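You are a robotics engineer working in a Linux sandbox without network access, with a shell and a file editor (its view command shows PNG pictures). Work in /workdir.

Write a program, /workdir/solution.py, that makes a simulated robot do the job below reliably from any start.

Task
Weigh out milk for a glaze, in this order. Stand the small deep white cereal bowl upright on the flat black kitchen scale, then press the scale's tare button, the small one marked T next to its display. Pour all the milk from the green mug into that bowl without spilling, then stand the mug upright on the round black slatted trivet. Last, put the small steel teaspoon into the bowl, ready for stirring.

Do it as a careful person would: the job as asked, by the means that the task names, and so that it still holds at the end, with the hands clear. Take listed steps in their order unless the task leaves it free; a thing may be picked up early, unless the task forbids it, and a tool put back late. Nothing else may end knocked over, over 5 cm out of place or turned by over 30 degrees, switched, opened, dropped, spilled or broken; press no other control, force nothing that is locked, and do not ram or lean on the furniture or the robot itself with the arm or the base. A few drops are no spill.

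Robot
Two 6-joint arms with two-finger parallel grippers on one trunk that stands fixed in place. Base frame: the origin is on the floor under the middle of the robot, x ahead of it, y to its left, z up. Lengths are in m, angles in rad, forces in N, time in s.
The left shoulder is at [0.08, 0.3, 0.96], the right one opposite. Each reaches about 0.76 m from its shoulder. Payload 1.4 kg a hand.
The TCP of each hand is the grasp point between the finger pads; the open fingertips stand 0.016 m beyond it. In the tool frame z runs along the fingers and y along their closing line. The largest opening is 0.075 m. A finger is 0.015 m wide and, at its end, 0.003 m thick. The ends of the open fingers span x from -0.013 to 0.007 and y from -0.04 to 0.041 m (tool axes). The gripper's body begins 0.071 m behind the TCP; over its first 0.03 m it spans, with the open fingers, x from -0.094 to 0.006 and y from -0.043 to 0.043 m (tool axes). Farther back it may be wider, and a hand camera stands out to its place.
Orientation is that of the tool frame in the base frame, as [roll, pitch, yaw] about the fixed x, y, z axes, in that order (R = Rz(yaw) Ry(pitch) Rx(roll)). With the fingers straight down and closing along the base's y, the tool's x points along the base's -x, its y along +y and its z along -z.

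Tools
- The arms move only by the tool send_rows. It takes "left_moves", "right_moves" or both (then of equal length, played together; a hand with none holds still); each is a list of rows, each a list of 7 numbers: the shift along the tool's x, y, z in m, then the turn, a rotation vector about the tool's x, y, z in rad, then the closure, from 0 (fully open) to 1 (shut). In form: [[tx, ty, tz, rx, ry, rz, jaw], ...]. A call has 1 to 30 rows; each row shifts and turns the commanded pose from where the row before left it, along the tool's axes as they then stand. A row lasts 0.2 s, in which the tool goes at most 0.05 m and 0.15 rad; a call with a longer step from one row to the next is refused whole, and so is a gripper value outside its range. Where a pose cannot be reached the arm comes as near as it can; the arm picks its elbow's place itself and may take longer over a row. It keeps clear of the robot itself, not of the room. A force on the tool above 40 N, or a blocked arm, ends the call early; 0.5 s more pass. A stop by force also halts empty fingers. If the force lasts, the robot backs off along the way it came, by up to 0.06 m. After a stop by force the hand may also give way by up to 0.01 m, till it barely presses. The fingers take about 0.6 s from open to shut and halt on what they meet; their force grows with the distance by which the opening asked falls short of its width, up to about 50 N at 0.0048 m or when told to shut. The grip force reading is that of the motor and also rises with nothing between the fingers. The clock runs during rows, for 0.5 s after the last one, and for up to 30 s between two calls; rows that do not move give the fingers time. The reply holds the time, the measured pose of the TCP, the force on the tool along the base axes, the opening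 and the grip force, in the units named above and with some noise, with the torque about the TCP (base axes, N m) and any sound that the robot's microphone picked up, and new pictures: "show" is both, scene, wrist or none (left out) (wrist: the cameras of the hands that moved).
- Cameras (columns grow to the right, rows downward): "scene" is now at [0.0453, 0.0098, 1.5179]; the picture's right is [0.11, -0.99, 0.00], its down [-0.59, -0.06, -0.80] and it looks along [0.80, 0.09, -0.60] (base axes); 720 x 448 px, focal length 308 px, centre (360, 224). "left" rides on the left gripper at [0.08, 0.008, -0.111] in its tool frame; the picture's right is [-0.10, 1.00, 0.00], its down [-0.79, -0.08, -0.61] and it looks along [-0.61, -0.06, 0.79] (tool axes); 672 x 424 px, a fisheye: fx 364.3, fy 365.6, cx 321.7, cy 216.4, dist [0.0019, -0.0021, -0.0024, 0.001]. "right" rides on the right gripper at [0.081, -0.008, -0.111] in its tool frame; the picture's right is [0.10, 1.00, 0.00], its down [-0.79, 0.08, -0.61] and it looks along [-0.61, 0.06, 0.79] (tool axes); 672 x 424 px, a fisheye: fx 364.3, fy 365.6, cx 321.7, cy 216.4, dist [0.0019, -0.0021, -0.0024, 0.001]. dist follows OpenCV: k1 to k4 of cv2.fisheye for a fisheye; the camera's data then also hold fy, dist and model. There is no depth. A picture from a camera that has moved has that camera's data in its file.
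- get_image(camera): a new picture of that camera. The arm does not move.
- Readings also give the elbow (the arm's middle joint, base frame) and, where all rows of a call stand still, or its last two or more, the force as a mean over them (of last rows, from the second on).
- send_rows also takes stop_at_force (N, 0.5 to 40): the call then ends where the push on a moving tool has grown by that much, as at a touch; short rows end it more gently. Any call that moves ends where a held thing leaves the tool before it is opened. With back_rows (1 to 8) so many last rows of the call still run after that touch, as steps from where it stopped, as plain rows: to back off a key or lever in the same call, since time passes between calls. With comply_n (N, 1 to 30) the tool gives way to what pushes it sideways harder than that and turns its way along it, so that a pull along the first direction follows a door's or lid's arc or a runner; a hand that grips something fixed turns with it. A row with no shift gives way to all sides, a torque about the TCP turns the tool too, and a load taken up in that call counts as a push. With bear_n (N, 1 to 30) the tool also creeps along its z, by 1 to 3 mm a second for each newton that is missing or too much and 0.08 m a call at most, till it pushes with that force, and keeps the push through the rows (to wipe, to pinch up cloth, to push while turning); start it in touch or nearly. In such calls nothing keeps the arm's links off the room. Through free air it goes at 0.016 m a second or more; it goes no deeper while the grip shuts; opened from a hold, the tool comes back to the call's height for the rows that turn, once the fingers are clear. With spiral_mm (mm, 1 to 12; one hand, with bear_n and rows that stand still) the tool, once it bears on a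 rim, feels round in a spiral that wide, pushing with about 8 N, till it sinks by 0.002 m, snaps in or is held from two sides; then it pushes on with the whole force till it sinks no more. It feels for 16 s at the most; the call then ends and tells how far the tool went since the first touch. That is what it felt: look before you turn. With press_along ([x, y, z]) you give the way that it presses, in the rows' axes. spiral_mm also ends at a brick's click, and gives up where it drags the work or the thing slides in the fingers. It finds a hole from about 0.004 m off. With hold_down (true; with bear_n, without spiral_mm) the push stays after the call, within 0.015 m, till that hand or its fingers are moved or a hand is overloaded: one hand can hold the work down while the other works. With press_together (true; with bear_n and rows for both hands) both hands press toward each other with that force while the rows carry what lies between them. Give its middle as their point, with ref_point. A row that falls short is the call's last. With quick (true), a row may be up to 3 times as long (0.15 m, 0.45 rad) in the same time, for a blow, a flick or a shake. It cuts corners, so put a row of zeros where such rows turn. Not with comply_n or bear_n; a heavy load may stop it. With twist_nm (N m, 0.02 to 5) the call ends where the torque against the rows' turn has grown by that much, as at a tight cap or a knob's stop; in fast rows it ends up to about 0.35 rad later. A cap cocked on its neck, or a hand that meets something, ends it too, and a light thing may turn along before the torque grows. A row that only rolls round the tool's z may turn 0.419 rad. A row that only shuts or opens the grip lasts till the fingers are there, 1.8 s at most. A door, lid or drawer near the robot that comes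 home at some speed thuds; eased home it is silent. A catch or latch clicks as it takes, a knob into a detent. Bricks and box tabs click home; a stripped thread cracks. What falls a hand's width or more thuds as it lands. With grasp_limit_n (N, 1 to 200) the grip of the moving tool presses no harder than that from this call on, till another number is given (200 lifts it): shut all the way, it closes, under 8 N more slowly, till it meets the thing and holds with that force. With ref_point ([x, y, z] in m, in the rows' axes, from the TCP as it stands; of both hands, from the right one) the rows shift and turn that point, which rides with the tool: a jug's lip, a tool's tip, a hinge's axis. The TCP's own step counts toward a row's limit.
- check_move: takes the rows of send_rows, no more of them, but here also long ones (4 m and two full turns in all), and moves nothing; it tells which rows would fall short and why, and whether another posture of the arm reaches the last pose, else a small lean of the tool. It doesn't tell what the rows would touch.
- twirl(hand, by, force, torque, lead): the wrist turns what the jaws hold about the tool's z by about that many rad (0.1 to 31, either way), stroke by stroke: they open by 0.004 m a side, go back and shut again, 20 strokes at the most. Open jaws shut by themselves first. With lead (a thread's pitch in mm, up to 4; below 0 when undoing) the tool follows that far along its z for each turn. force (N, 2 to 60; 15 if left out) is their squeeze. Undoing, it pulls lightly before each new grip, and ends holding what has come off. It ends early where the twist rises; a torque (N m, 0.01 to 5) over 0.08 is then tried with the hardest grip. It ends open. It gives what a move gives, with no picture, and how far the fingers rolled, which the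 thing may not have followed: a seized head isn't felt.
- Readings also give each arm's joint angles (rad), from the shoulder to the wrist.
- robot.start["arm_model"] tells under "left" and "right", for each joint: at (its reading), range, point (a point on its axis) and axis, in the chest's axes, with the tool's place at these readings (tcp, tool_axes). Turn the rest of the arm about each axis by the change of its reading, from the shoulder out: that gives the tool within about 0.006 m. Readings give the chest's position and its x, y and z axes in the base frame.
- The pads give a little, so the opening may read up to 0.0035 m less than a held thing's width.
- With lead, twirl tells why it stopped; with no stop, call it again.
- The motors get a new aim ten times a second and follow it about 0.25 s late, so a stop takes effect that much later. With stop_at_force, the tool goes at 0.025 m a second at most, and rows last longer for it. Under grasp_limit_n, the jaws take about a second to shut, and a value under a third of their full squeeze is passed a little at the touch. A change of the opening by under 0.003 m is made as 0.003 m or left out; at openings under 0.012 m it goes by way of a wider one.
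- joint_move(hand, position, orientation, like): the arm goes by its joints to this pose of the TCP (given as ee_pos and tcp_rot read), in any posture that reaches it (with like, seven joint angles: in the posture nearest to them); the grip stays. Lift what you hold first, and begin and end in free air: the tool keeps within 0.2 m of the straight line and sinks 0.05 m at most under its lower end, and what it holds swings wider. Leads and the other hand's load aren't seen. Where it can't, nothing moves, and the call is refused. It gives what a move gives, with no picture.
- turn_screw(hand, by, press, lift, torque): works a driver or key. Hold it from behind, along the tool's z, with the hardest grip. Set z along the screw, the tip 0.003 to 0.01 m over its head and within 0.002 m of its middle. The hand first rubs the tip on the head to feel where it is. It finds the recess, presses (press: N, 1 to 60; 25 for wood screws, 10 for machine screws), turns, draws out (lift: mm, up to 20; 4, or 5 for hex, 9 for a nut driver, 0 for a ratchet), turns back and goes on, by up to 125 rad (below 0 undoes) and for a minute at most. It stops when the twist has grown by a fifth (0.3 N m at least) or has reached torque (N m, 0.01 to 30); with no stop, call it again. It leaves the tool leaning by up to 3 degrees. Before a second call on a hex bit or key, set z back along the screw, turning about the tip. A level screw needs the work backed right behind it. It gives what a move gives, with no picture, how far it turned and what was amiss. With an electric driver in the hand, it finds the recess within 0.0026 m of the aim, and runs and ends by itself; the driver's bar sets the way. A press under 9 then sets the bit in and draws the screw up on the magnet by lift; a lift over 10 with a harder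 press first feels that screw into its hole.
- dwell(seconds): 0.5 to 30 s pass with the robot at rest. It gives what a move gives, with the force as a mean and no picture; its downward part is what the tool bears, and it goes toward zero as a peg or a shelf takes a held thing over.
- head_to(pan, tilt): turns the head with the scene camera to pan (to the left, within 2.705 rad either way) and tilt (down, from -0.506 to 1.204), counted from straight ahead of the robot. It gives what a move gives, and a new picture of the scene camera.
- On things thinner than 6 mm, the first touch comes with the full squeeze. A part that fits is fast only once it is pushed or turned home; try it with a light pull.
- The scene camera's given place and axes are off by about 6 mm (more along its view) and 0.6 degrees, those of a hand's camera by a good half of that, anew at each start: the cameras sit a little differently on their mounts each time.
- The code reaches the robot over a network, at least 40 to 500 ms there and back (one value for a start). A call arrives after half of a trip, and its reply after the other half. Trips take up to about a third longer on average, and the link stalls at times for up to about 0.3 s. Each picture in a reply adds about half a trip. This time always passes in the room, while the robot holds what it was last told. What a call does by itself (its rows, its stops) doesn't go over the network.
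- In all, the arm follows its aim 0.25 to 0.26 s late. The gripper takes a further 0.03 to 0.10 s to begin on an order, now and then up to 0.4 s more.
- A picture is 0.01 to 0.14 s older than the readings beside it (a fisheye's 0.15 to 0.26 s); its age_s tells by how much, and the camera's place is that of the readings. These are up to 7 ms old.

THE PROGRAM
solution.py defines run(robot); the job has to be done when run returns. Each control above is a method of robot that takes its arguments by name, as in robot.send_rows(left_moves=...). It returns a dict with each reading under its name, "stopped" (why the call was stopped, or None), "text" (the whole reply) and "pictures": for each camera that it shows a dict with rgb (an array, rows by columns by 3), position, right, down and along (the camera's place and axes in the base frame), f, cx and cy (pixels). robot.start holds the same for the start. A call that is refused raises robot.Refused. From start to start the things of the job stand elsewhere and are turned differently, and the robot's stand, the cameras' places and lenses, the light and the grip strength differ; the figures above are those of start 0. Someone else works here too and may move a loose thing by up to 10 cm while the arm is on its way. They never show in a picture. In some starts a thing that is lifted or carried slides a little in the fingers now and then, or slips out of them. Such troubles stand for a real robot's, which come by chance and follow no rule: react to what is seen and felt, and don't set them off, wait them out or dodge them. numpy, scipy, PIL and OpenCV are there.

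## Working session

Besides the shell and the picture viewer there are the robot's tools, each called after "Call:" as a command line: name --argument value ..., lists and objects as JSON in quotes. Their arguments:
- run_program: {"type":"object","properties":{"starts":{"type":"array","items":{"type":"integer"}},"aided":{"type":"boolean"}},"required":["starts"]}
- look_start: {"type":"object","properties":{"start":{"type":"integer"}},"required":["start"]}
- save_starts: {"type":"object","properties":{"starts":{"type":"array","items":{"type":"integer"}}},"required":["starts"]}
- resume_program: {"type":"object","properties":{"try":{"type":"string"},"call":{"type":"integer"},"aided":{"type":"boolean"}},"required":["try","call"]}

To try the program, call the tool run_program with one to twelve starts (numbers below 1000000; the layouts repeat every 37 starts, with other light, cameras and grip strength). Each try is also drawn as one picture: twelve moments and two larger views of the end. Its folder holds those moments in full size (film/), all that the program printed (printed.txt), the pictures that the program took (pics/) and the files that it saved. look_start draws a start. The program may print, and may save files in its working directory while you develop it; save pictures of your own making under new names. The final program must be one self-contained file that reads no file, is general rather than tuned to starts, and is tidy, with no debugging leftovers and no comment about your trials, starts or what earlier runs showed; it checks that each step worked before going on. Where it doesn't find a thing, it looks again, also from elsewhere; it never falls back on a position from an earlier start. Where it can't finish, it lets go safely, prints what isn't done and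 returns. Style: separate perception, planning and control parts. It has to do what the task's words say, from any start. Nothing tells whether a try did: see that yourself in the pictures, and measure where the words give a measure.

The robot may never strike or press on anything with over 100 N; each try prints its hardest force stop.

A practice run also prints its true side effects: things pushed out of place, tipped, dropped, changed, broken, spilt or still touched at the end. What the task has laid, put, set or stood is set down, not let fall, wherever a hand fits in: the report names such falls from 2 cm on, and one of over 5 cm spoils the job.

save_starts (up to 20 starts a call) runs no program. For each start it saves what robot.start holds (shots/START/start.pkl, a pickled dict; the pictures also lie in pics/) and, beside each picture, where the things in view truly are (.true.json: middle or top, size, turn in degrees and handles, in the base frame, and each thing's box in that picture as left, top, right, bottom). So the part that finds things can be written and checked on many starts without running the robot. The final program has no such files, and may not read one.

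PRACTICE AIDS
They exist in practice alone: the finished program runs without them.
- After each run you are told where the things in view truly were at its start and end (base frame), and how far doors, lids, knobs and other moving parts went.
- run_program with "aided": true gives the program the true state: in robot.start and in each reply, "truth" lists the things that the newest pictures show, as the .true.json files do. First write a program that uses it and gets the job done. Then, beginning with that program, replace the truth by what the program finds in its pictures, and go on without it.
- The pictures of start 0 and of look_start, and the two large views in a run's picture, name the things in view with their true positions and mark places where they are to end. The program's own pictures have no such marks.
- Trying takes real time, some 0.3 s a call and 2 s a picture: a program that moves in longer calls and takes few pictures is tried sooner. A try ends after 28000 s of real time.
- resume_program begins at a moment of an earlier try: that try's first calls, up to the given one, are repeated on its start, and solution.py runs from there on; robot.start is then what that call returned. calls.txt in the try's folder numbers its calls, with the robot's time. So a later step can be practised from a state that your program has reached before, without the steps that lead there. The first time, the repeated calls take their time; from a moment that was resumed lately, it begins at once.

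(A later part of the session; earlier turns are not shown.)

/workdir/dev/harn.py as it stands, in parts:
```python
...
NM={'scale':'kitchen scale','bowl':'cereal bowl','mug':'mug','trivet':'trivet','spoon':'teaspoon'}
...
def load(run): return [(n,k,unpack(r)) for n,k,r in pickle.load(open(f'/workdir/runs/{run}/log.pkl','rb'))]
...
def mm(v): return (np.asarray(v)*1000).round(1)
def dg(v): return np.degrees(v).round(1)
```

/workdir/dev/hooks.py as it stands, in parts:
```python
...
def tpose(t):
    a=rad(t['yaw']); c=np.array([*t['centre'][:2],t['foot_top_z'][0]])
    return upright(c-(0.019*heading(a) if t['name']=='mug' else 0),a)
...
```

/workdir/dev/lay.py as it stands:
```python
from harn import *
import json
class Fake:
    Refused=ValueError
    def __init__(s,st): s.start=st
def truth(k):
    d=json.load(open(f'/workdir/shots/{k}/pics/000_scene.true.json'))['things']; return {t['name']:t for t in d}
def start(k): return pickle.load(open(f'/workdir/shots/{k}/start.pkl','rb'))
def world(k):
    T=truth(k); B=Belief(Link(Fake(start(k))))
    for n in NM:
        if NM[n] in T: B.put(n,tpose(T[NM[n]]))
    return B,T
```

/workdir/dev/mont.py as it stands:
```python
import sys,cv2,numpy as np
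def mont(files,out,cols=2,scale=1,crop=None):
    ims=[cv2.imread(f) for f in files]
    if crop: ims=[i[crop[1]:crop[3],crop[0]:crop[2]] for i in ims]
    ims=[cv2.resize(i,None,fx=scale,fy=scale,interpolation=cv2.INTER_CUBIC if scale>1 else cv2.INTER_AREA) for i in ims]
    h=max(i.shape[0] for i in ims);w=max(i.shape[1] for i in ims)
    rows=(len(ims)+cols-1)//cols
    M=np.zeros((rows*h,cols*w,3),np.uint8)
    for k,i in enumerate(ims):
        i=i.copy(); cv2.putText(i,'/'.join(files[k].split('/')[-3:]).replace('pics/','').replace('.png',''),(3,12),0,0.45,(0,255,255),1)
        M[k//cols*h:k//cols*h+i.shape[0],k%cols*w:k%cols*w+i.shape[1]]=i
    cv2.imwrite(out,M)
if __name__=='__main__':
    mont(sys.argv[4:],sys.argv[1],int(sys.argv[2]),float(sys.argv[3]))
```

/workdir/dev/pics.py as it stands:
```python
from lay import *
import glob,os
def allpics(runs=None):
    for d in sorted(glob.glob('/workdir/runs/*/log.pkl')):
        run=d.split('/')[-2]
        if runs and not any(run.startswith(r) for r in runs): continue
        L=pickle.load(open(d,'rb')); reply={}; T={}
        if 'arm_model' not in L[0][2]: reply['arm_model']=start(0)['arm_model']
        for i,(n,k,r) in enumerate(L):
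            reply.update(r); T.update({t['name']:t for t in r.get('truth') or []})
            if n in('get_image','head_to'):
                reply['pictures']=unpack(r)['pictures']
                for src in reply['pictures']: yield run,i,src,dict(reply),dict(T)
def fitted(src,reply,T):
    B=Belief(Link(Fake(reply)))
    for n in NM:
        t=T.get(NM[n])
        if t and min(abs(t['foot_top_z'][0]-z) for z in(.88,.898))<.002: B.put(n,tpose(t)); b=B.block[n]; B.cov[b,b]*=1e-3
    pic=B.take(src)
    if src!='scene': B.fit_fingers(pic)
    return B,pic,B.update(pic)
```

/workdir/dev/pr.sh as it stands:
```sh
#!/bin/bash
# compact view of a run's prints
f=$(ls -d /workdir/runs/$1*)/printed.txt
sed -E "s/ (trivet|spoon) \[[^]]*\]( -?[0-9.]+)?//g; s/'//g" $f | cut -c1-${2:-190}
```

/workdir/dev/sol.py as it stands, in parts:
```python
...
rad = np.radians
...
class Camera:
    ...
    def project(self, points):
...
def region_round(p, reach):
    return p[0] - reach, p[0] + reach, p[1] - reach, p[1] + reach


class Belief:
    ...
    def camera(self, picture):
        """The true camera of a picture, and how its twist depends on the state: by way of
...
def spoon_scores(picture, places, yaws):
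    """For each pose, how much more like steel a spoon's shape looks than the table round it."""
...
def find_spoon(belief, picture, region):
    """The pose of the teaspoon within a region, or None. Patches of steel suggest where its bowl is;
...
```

```bash
cd /workdir; dev/pr.sh 015 | sed -n '28,150p'; cd runs/015_start7; ls ov*|tr '\n' ' '
```

```text
[ 39    56] survey bowl scale
[ 40    57]  scene {scale: 0.75, trivet: 1.0, bowl: 0.94, mug: 0.9} | scale [-8.4, 2.0] -0.5 bowl [-5.8, 2.0] mug [-10.2, 1.4] -23.7
[ 40    57] ===== press_tare
[ 40    57] plan_press left pitch 54.0 (0.0s)
[ 40    57] view left scale 55 0 -60 [0.0, -0.086, 0.018]
[ 42    60]  left {scale: 1.0, bowl: 1.0, mug: 0.88} hand [-2.4, 3.3, -1.1] 0.7 | scale [-9.5, 1.6] -0.3 bowl [-7.7, 1.5] mug [-11.1, 0.8] -23.7
[ 45    67] left {scale: 1.0, bowl: 1.0, mug: 0.89} hand [-2.8, 1.6, -1.0] 0.2 | scale [-10.0, 1.3] -0.3 bowl [-8.9, 1.1] mug [-11.6, 0.5] -23.7
[ 47    70] left {scale: 1.0, bowl: 1.0, mug: 0.88} hand [-0.5, -0.9, 0.3] 0.3 | scale [-9.8, 1.2] -0.3 bowl [-8.7, 0.9] mug [-11.4, 0.4] -23.7
      #50> heard: click
[ 51    76] view left scale 68 0 0 [0.0, -0.086, 0.018]
[ 54    81]  left {scale: 1.0, trivet: 0.63, bowl: 1.0, mug: 0.78} hand [-0.9, -1.5, -0.4] 0.5 | scale [-9.6, 0.9] -0.3 bowl [-8.5, 0.5] mug [-11.4, 0.0] -23.7
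[ 54    81] display_width 0.4700000000000001 (0.0s)
[ 57    86] ===== pour_milk
[ 57    86] survey bowl mug
[ 58    87]  scene {scale: 0.72, trivet: 0.95, bowl: 0.95, mug: 0.88} | scale [-9.7, 0.8] -0.3 bowl [-8.5, 0.4] mug [-11.5, -0.0] -23.7
[ 58    87] pouring_pitches [30.0, 27.0, 24.0, 35.0, 21.0] (0.4s)
[ 58    87] take_mug [0.524, 0.471, 0.419, 0.611, 0.367]
[ 58    87]  find_handle right
[ 58    87]   view right mug 45 30 -75
[ 60    93]    right {scale: 0.96, bowl: 1.0, mug: 0.72} hand [-7.1, -5.5, -4.4] 1.8 | scale [-8.5, 3.8] -0.1 bowl [-7.7, 3.6] mug [-9.5, 2.8] -23.7
[ 60    93]   view right mug 45 -30 75
[ 63   101]    right {trivet: 0.93, mug: 0.78} hand [-4.8, 8.4, -2.1] 1.0 | scale [-8.1, 4.8] 0.0 bowl [-7.2, 4.6] mug [-8.8, 3.7] -23.7
[ 63   101]   handle_yaw -158.9 max 25.4 at -160.0 (0.0s)
[ 63   101]   handle_yaw -158.9 max 25.4 at -160.0 (0.0s)
[ 63   101]  reach_for right mug [64.0, 0.0, 65.9] 0.045
[ 67   108]   right {mug: 0.94} hand [-0.8, 3.5, 1.3] 0.2 | scale [-7.8, 5.4] 0.1 bowl [-7.0, 5.2] mug [-8.4, 4.3] -0.9
[ 70   110]   right {mug: 0.92} hand [0.5, 0.5, -0.7] 0.1 | scale [-7.6, 6.1] 0.1 bowl [-6.7, 5.9] mug [-8.0, 5.0] -0.9
[ 72   113]   -> pitch 30.0 off [-0.3, -0.4, 0.4] 0.2
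[ 77   117]  locate mug True [649.9, -12.7, 880.0] -155.0 1.00 | scale [-7.7, 6.0] 0.1 bowl [-6.8, 5.7] mug [-9.6, 6.9] 2.0
[ 77   117]  lift right mug 3.5
[ 78   118]   grip 0.0 -> 14.1
[ 82   125]   -> opening 13.9 weight 3.8
[ 83   125] right {mug: 0.96} hand [0.0, -0.0, -0.0] 0.0 | scale [-7.7, 6.0] 0.1 bowl [-6.8, 5.7] mug* [-7.8, 7.6, 2.9] tilt 3.6
[ 84   125] scene {scale: 0.76, bowl: 0.95} | scale [-7.7, 6.0] 0.1 bowl [-6.8, 5.7] mug* [-7.9, 7.7, 2.9] tilt 3.6
[ 87   128] right {mug: 0.92, scale: 0.96} hand [0.9, -1.1, -2.5] 0.2 | scale [-7.3, 6.9] 0.3 bowl [-6.4, 6.6] mug* [-5.9, 7.7, -0.4] tilt 1.2
[ 88   128] scene {scale: 0.83, trivet: 1.0, bowl: 0.94} | scale [-7.4, 6.9] 0.3 bowl [-6.4, 6.6] mug* [-5.9, 7.7, -0.4] tilt 1.2
[ 91   133] right {mug: 1.0, scale: 0.97} hand [0.1, -0.6, -1.2] 0.2 | scale [-7.5, 6.4] 0.3 bowl [-6.6, 6.1] mug* [-9.2, 5.9, -0.2] tilt 39.4
[ 92   133] scene {scale: 0.88, trivet: 0.98, bowl: 1.0} | scale [-7.6, 6.3] 0.3 bowl [-6.6, 6.0] mug* [-9.2, 5.9, -0.2] tilt 39.4
[111   167] right {mug: 0.94, bowl: 0.9} hand [0.8, 2.9, 4.2] 0.2 | scale [-7.3, 7.1] 0.3 bowl [-6.4, 6.7] mug* [-6.4, 4.6, 3.4] tilt 115.6
[112   167] scene {mug: 0.91, scale: 0.88, trivet: 1.0, bowl: 0.91} | scale [-7.3, 7.0] 0.3 bowl [-6.4, 6.7] mug* [-8.1, 3.2, 1.8] tilt 116.5
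[118   179] view left scale 68 0 0 [0.0, -0.086, 0.018]
[120   182]  left {mug: 0.66, scale: 1.0, trivet: 0.43, bowl: 1.0} hand [-0.4, 0.8, -0.6] 0.3 | scale [-7.2, 6.5] 0.3 bowl [-6.3, 6.2] mug* [-6.1, 7.0, -0.8] tilt 1.9
[120   182] display_width 0.78 (0.0s)
[122   186] ===== stand_mug
[122   186] set_down right mug f trivet
[123   186]  right {mug: 1.0} hand [0.0, 0.0, 0.0] 0.0 | scale [-7.2, 6.5] 0.3 bowl [-6.3, 6.2] mug* [-8.1, 6.6, -2.9] tilt 6.6
[124   186]  scene {scale: 0.73, bowl: 0.95} | scale [-7.3, 6.5] 0.3 bowl [-6.3, 6.2] mug* [-8.1, 6.7, -2.9] tilt 6.6
[127   191]  right {mug: 0.94, trivet: 0.89} hand [-1.5, 2.3, 2.5] 0.4 | scale [-7.5, 6.0] 0.3 bowl [-6.5, 5.7] mug* [-6.4, 9.1, -1.5] tilt 0.3
[128   191]  scene {scale: 0.75, trivet: 1.0, bowl: 0.94} | scale [-7.5, 6.0] 0.3 bowl [-6.5, 5.7] mug* [-6.4, 9.1, -1.5] tilt 0.3
[132   199]  withdraw right
[136   206] survey mug trivet
[137   207]  scene {scale: 0.73, trivet: 1.0, bowl: 0.94, mug: 0.56} | scale [-7.6, 6.0] 0.3 bowl [-6.5, 5.6] mug [-8.0, 9.1] -3.2
[137   207] ===== lay_spoon
[137   207] take_spoon
[137   207]  survey spoon bowl
[138   208]   scene {scale: 0.76, trivet: 1.0, bowl: 0.94, mug: 0.57} | scale [-7.6, 5.9] 0.3 bowl [-6.5, 5.6] mug [-8.2, 9.2] -3.2
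[138   208]   locate spoon True [515.9, 312.7, 880.0] -113.5 0.25 | scale [-7.6, 5.9] 0.3 bowl [-6.5, 5.6] mug [-8.2, 9.2] -3.2
[138   208]  plan_spoon_grasp pitch 66.8 (0.1s)
[140   212]  left {scale: 1.0} hand [0.9, 1.5, -0.9] 0.2 | scale [-7.6, 5.7] 0.3 bowl [-6.5, 5.3] mug [-8.0, 8.9] -3.2
[140   212]  locate spoon False  | 
Setback: the spoon is not where it was.
[140   212] recover
[141   213]  withdraw left
[145   220]  survey
[146   221]   scene {scale: 0.75, trivet: 1.0, bowl: 0.94, mug: 0.56} | scale [-7.6, 5.6] 0.3 bowl [-6.5, 5.3] mug [-8.2, 9.0] -3.2
[146   221] ===== lay_spoon
[146   221] take_spoon
[146   221]  survey spoon bowl
[147   222]   scene {scale: 0.73, trivet: 1.0, bowl: 0.94, mug: 0.54} | scale [-7.6, 5.6] 0.3 bowl [-6.5, 5.3] mug [-8.2, 9.0] -3.2
[147   222]   locate spoon False  | 
[147   222]   locate spoon False  | 
[148   225]   scene {scale: 0.71, trivet: 0.92, bowl: 0.92, mug: 0.65} | scale [-6.0, 4.1] 0.2 bowl [-4.9, 3.8] mug [-7.2, 8.0] -3.2
[148   225]   locate spoon False  | 
[148   225]   locate spoon False  | 
[149   227]   scene {scale: 0.75, trivet: 1.0, bowl: 0.95, mug: 0.58} | scale [-5.6, 6.3] 0.4 bowl [-4.5, 5.9] mug [-5.3, 10.3] -3.2
[149   227]   locate spoon True [612.4, 318.6, 880.0] -108.5 0.20 | scale [-5.6, 6.3] 0.4 bowl [-4.5, 5.9] mug [-5.3, 10.3] -3.2
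[149   227]  plan_spoon_grasp pitch 63.3 (0.1s)
[151   230]  left {scale: 1.0} hand [0.1, 0.8, -0.1] 0.1 | scale [-5.6, 6.2] 0.4 bowl [-4.5, 5.9] mug [-5.3, 10.2] -3.2
[151   230]  locate spoon True [612.5, 313.5, 880.0] -107.0 0.29 | scale [-5.6, 6.2] 0.4 bowl [-4.5, 5.9] mug [-5.3, 10.2] -3.2
[151   230]  plan_spoon_grasp pitch 59.1 (0.1s)
[157   239]  lift left spoon 0.0
Setback: the spoon is not in the fingers.
[158   240] recover
[159   241]  withdraw left
[163   249]  survey
[164   250]   scene {scale: 0.73, trivet: 1.0, bowl: 0.94, mug: 0.6} | scale [-5.6, 6.2] 0.4 bowl [-4.5, 5.8] mug [-5.3, 10.2] -3.2
[164   250] ===== lay_spoon
[164   250] take_spoon
[164   250]  survey spoon bowl
[165   251]   scene {scale: 0.72, trivet: 1.0, bowl: 0.95, mug: 0.62} | scale [-5.6, 6.1] 0.4 bowl [-4.4, 5.8] mug [-5.4, 10.2] -3.2
[165   251]   locate spoon False  | 
[165   251]   locate spoon False  | 
[166   253]   scene {scale: 0.76, trivet: 0.92, bowl: 0.92, mug: 0.67} | scale [-5.3, 5.3] 0.4 bowl [-4.1, 5.0] mug [-5.4, 9.5] -3.2
[166   253]   locate spoon False  | 
[166   253]   locate spoon False  | 
[167   255]   scene {scale: 0.72, trivet: 1.0, bowl: 0.94, mug: 0.6} | scale [-5.3, 5.7] 0.4 bowl [-4.2, 5.4] mug [-5.0, 9.8] -3.2
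[167   255]   locate spoon True [614.2, 316.7, 880.0] -110.0 0.20 | scale [-5.3, 5.7] 0.4 bowl [-4.2, 5.4] mug [-5.0, 9.8] -3.2
[167   255]  plan_spoon_grasp pitch 63.3 (0.1s)
[169   259]  left {} hand [0.0, 0.0, 0.0] 0.0 | scale [-5.3, 5.7] 0.4 bowl [-4.2, 5.4] mug [-5.0, 9.8] -3.2
[169   259]  locate spoon True [610.5, 311.1, 880.0] -109.0 0.30 | scale [-5.3, 5.7] 0.4 bowl [-4.2, 5.4] mug [-5.0, 9.8] -3.2
[169   259]  plan_spoon_grasp pitch 59.1 (0.1s)
[173   266]  lift left spoon 0.0
Setback: the spoon is not in the fingers.
[174   267] give_up
[174   267] recover
[175   268]  withdraw left
[179   276]  survey
[180   277]   scene {scale: 0.73, trivet: 1.0, bowl: 0.94, mug: 0.6} | scale [-5.3, 5.6] 0.4 bowl [-4.1, 5.3] mug [-5.0, 9.8] -3.2
Not done: put the teaspoon into the bowl.
[180   277] cpu 11
ov_005.jpg ov_007.jpg ov_010.jpg ov_014.jpg ov_018.jpg ov_026.jpg ov_027.jpg ov_030.jpg ov_031.jpg ov_040.jpg ov_042.jpg ov_045.jpg ov_047.jpg ov_054.jpg ov_058.jpg ov_060.jpg ov_063.jpg ov_067.jpg ov_070.jpg ov_077.jpg ov_083.jpg ov_084.jpg ov_087.jpg ov_088.jpg ov_091.jpg ov_092.jpg ov_111.jpg ov_112.jpg ov_120.jpg ov_123.jpg ov_124.jpg ov_127.jpg ov_128.jpg ov_137.jpg ov_138.jpg ov_140.jpg ov_146.jpg ov_147.jpg ov_148.jpg ov_149.jpg ov_151.jpg ov_164.jpg ov_165.jpg ov_166.jpg ov_167.jpg ov_169.jpg ov_180.jpg 
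```

View /workdir/runs/015_start7/film.png

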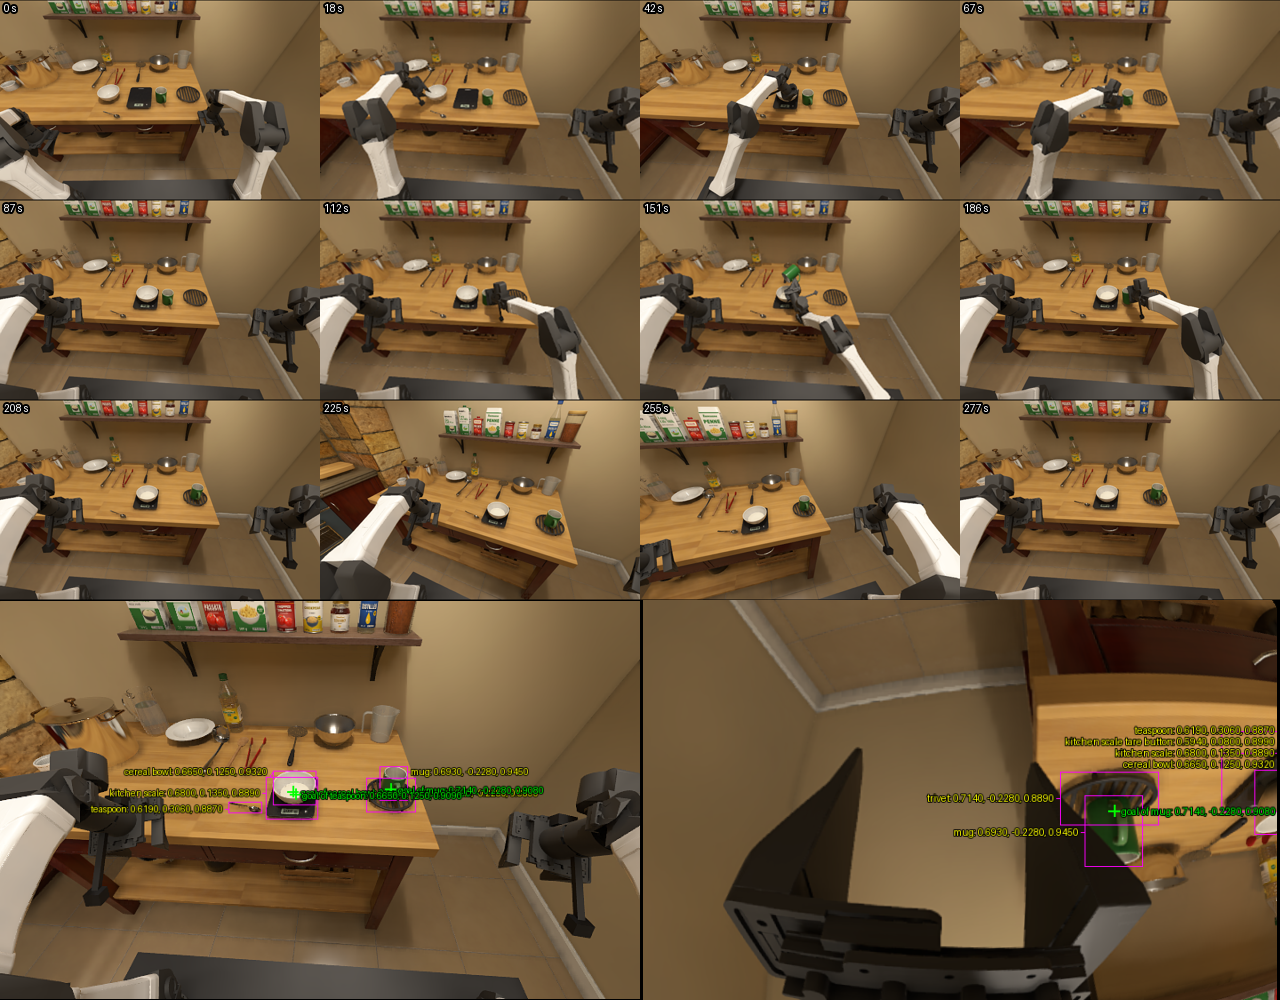

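```bash
cd /workdir/runs/015_start7; python ../../dev/mont.py /tmp/o.png 3 0.75 ov_077.jpg ov_091.jpg ov_111.jpg ov_112.jpg ov_120.jpg ov_127.jpg ov_137.jpg ov_140.jpg ov_147.jpg ov_151.jpg ov_169.jpg ov_063.jpg; cd ../../dev; cat > calls.py <<'E'
from harn import *
import sys,glob
L=pickle.load(open(glob.glob(f'/workdir/runs/{sys.argv[1]}*')[0]+'/log.pkl','rb')); side=sys.argv[2]; name=NM[sys.argv[3]]; off=int(sys.argv[6]) if len(sys.argv)>6 else 0
for i in range(int(sys.argv[4]),int(sys.argv[5])+1):
    n,k,r=L[i-off]
    s={t['name']:t for t in r.get('truth') or []}.get(name); s=s and (s['centre'],s['yaw'],s['foot_top_z'])
    if 't' in r: print(i,n,len(k.get(side+'_moves',[])),r['t'],mm(r[side+'_ee_pos']),dg(r[side+'_tcp_rot']),r[side+'_wrist_force'],mm(r[side+'_opening']),r[side+'_finger_force'],r.get('heard') or '',s)
    else: print(i,n,s)
E
python calls.py 015 left spoon 150 174; cat /workdir/runs/013_start7/printed.txt | tail -30 | cut -c1-200
```

```text
150 send_rows 13 230.3 [616.9 306.3 943.9] [-152.5   -9.8 -103. ] [-11.8, -1.8, -3.2] 75.0 0.1  ([0.62, 0.306, 0.887], -108.0, [0.877, 0.898])
151 get_image ([0.62, 0.306, 0.887], -108.0, [0.877, 0.898])
152 send_rows 2 231.9 [616.8 305.8 943.5] [-152.4  -10.1 -103.1] [2.2, 0.6, 2.1] 31.5 0.0  ([0.62, 0.306, 0.887], -108.0, [0.877, 0.898])
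153 send_rows 6 233.7 [624.8 340.5 915. ] [-152.2  -17.1 -101.4] [0.7, -0.6, 1.7] 31.5 0.0  ([0.62, 0.306, 0.887], -108.0, [0.877, 0.898])
154 send_rows 1 234.5 [621.6 340.9 908.2] [-153.2  -17.9 -101. ] [8.2, 1.4, 2.1] 31.5 0.0  ([0.62, 0.306, 0.887], -108.0, [0.877, 0.898])
155 send_rows 1 235.3 [624.7 342.2 915.1] [-151.9  -17.4 -101.4] [-12.0, -4.1, -0.8] 31.5 0.0  ([0.62, 0.306, 0.887], -108.0, [0.877, 0.898])
156 send_rows 6 237.0 [624.1 340.2 908.2] [-151.1  -18.  -101.9] [0.7, 0.5, 3.9] 31.7 0.0  ([0.62, 0.306, 0.887], -108.0, [0.877, 0.898])
157 send_rows 6 238.8 [624.  340.8 907.2] [-151.   -17.8 -101.8] [3.6, 2.1, 5.8] 31.5 0.0  ([0.62, 0.306, 0.887], -108.0, [0.877, 0.898])
158 send_rows 2 240.0 [624.1 342.  904.9] [-150.8  -17.7 -101.8] [-2.4, 0.0, 3.2] 1.5 51.7  ([0.627, 0.305, 0.89], -103.0, [0.87, 0.91])
159 send_rows 2 241.2 [629.5 343.8 907.5] [-149.8  -16.6 -101.7] [-3.6, -1.2, 2.9] 32.3 0.2  ([0.62, 0.307, 0.887], -107.0, [0.876, 0.899])
160 send_rows 8 243.4 [609.5 356.  947.1] [-152.   -17.1 -101.3] [1.1, -0.4, -0.9] 32.5 0.1  ([0.62, 0.307, 0.887], -107.0, [0.876, 0.899])
161 send_rows 14 246.8 [ 312.6  400.6 1066.3] [ 179.5   31.  -163.9] [1.9, -0.2, 3.1] 32.5 0.1  ([0.62, 0.307, 0.887], -107.0, [0.876, 0.899])
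162 joint_move 0 247.5 [ 311.9  400.1 1064.7] [ 179.7   30.3 -163.8] [-2.1, -1.2, -2.9] 32.5 0.1  ([0.62, 0.307, 0.887], -107.0, [0.876, 0.899])
163 send_rows 2 248.9 [ 311.8  400.3 1064.7] [ 179.7   30.3 -163.8] [-0.5, -1.4, -2.1] 75.0 0.1  ([0.62, 0.307, 0.887], -107.0, [0.876, 0.899])
164 head_to 0 250.2 [ 311.8  400.4 1064.8] [ 179.7   30.3 -163.8] [0.1, -1.8, -3.0] 75.0 0.1  ([0.62, 0.307, 0.887], -107.0, [0.876, 0.899])
165 head_to 0 251.3 [ 311.9  400.4 1064.8] [ 179.7   30.3 -163.8] [-1.3, -0.7, -2.1] 75.0 0.1  ([0.62, 0.307, 0.887], -107.0, [0.876, 0.899])
166 head_to 0 253.3 [ 311.9  400.4 1064.9] [ 179.7   30.4 -163.8] [-2.0, -1.3, -1.9] 75.0 0.0  ([0.62, 0.307, 0.887], -107.0, [0.876, 0.899])
167 head_to 0 255.4 [ 311.9  400.5 1065. ] [ 179.7   30.4 -163.8] [-0.9, -1.5, -1.3] 75.0 0.0  ([0.62, 0.307, 0.887], -107.0, [0.876, 0.899])
168 send_rows 13 258.8 [616.5 305.9 943.7] [-152.5  -10.1 -100.6] [-9.2, -1.1, -2.3] 75.0 0.2  ([0.62, 0.307, 0.887], -107.0, [0.876, 0.899])
169 get_image ([0.62, 0.307, 0.887], -107.0, [0.876, 0.899])
170 send_rows 2 260.4 [617.  304.8 944.2] [-152.5  -10.1 -100.6] [-7.6, -0.7, -2.3] 32.1 0.1  ([0.62, 0.307, 0.887], -107.0, [0.876, 0.899])
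171 send_rows 6 262.2 [623.4 339.2 911.8] [-152.4  -17.1 -103.2] [-9.6, -3.4, -0.5] 32.1 0.1  ([0.62, 0.307, 0.887], -107.0, [0.876, 0.899])
172 send_rows 6 264.0 [622.9 338.5 908.4] [-151.1  -18.2 -103.9] [11.3, 4.9, 4.8] 32.1 0.1  ([0.62, 0.307, 0.887], -107.0, [0.876, 0.899])
173 send_rows 6 265.7 [622.1 338.2 906.6] [-151.1  -18.  -103.8] [-8.7, -2.4, 2.4] 32.1 0.0  ([0.62, 0.307, 0.887], -107.0, [0.876, 0.899])
174 send_rows 2 267.1 [621.6 339.3 903. ] [-151.4  -18.1 -103.5] [2.4, 1.7, 4.0] 1.5 52.1  ([0.622, 0.306, 0.89], -105.0, [0.87, 0.91])
    #11> heard: click
  S touch p [575.   85.2 913.5] lag [2.2 0.  5. ] q-cmd [-0.2 -1.  -0.8  0.6 -0.4 -0.3] open 0.0 40.0 F [-0.5, 0.4, 2.5]
  S press p [575.3  84.8 911.8] lag [ 2.5 -0.3  3.2] q-cmd [-0.1 -1.6 -0.6 -1.8 -0.7  0.2] open 0.0 40.0 F [-3.4, 1.9, 3.1]
0.002
  S up p [574.7  85.5 934. ] lag [2.  0.3 2.5] q-cmd [-0.2  0.9  0.3 -0.2 -0.4 -0. ] open 0.0 39.8 F [0.2, 0.7, -2.7]
look 16  innov [ 0.  0. -0.] [-0.1 -0.  -0.6] {'s': 0.91, 'b': 1.0, 'm': 0.92, 't': None}
    #17> heard: click
  S touch p [574.3  85.4 913. ] lag [1.6 0.2 4.5] q-cmd [-0.1 -1.1 -0.7  0.5 -0.   0.1] open 0.0 40.3 F [0.3, 0.8, 3.8]
  S press p [574.   85.8 910.3] lag [1.3 0.6 1.7] q-cmd [-0.2 -2.3 -1.  -3.  -0.9  0.4] open 0.0 40.3 F [-3.3, 1.0, 4.8]
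0.002
  S up p [573.9  85.7 933.4] lag [1.2 0.4 1.8] q-cmd [-0.2  0.8  0.4 -0.2 -0.4  0.1] open 0.0 40.5 F [0.3, -0.1, -2.8]
look 22  innov [ 0.  0. -0.] [-0.1  0.1 -0.3] {'s': 0.89, 'b': 1.0, 'm': 0.92, 't': None}
    #23> heard: click
  S touch p [575.1  85.6 913.1] lag [2.4 0.3 4.6] q-cmd [-0.2 -1.2 -0.4  0.  -0.1  0.2] open 0.0 40.4 F [1.9, 0.7, 3.1]
  S press p [574.1  85.5 908.9] lag [1.4 0.2 0.4] q-cmd [-0.1 -3.3 -1.8 -6.1 -1.3  1.1] open 0.0 40.7 F [1.2, -0.1, 8.0]
0.002
  S up p [574.3  85.5 932. ] lag [1.7 0.2 0.5] q-cmd [-0.2  1.1  0.2 -0.2 -0.2  0.1] open 0.0 40.1 F [3.8, -0.7, -1.9]
look 28  innov [0. 0. 0.] [-0.   0.  -0.2] {'s': 0.89, 'b': 1.0, 'm': 0.9, 't': None}
{'name': 'teaspoon', 'centre': [0.523, 0.307, 0.887], 'size': [0.14, 0.029, 0.014], 'yaw': -115.0, 'tilt': 0, 'foot_top_z': [0.88, 0.894], 'handles': [[0.531, 0.325, 0.887]]}
True 0.03967554334058665
look 33  innov [0. 0. 0.] [0. 0. 0.] {'s': None, 'b': None, 'm': None, 't': None}
True 0.03544060549207073
look 37  innov [0. 0. 0.] [0. 0. 0.] {'s': None, 'b': None, 'm': None, 't': None}
True 0.025503750361740244
look 41  innov [-0.3 -0.5 -0. ] [ 2.2 -1.2  4.6] {'s': 0.74, 'b': None, 'm': 0.79, 't': np.float64(0.0)}
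True 0.027003382309425675
look 45  innov [-0.1 -0.1 -0. ] [-0.2 -1.1  0.9] {'s': 0.74, 'b': 0.36, 'm': None, 't': None}
True 0.027003382309425675
look 49  innov [-0.2  0.  -0.1] [0.4 0.5 1.4] {'s': 0.57, 'b': 0.53, 'm': None, 't': 0.72}
CHECKPOINT t7 50
```

View /tmp/o.png

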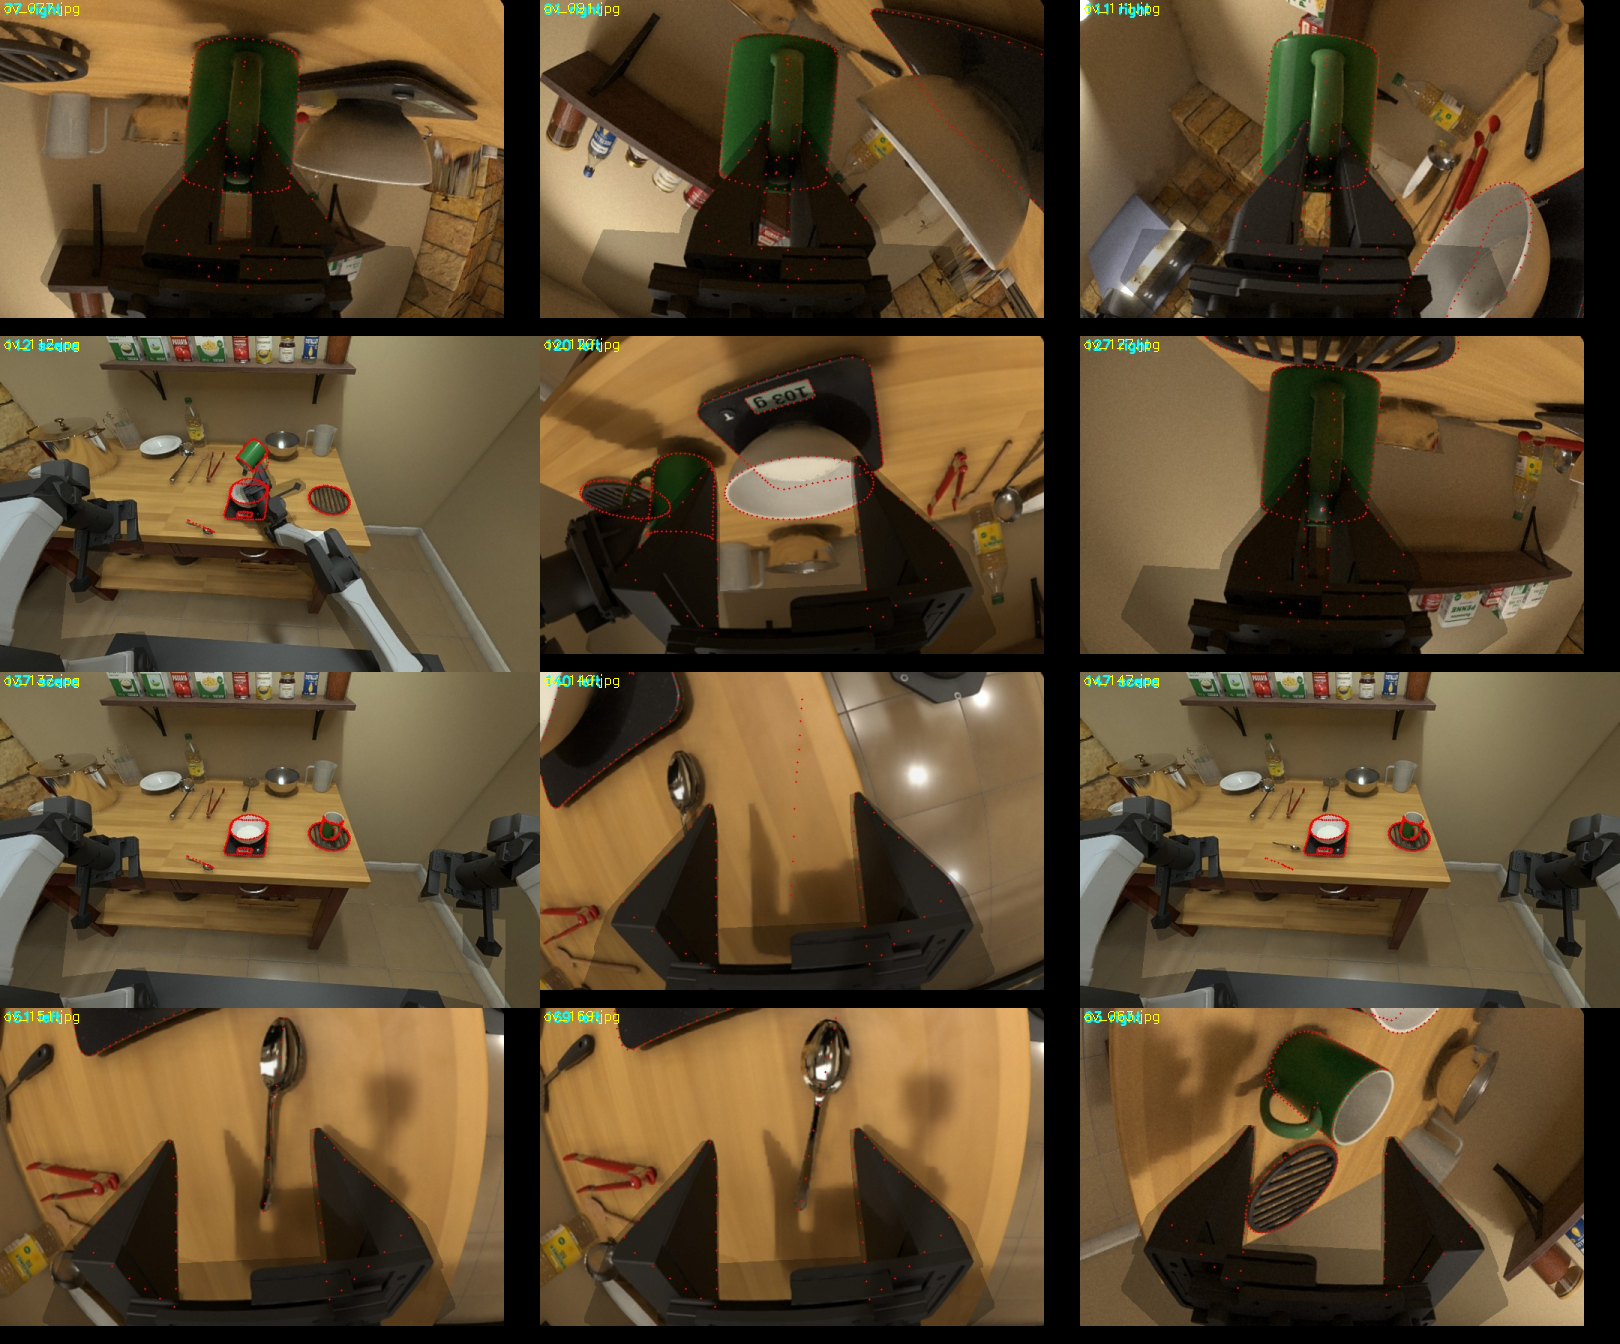

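```bash
cd /workdir/dev; cat > t_sp3.py <<'E'
from pics import *
import sys,sol
ims=[]
for run,i,src,reply,T in allpics(sys.argv[1:]):
    if src!='scene' or i<137: continue
    B,pic,s=fitted(src,reply,T); t=T['teaspoon']; S=tpose(t); S.p[2]=.88
    g=np.array(list(product(np.arange(-.008,.0081,.001),np.arange(-.008,.0081,.001),rad(np.arange(-3,4)))))
    sc=spoon_scores(pic,S.p+g*[1,1,0],S.yaw+g[:,2]); k=np.argmax(sc)
    p=find_spoon(B,pic,region_round(S.p,.14))
    print(i,'%.2f'%sc[k],mm(g[k,:2]),p and mm(p.p-S.p))
    u=pic.camera.project(S.p).astype(int); c=(slice(u[1]-18,u[1]+18),slice(u[0]-36,u[0]+36))
    m=pic.maps['steel'][c]; m=np.clip((m-np.median(m))*300+100,0,255).astype(np.uint8)
    ims.append(cv2.resize(np.vstack([reply['pictures'][src]['rgb'][c][...,::-1],cv2.cvtColor(m,cv2.COLOR_GRAY2BGR)]),None,fx=4,fy=4,interpolation=0))
cv2.imwrite('/tmp/o.png',np.hstack(ims[1:6]))
E
OMP_NUM_THREADS=1 python t_sp3.py 015
```

```text
137 0.25 [ 1. -1.] [ 0.8 -1.1  0. ]
138 0.25 [ 1. -1.] [ 0.8 -1.1  0. ]
146 0.14 [-1.  5.] None
147 0.14 [-1.  6.] None
148 0.15 [0. 7.] None
149 0.19 [-2.  6.] None
164 0.18 [1. 3.] None
165 0.18 [0. 2.] None
166 0.18 [0. 3.] None
167 0.20 [-2. -1.] [-1.9 -0.8  0. ]
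180 0.16 [0. 3.] None
```

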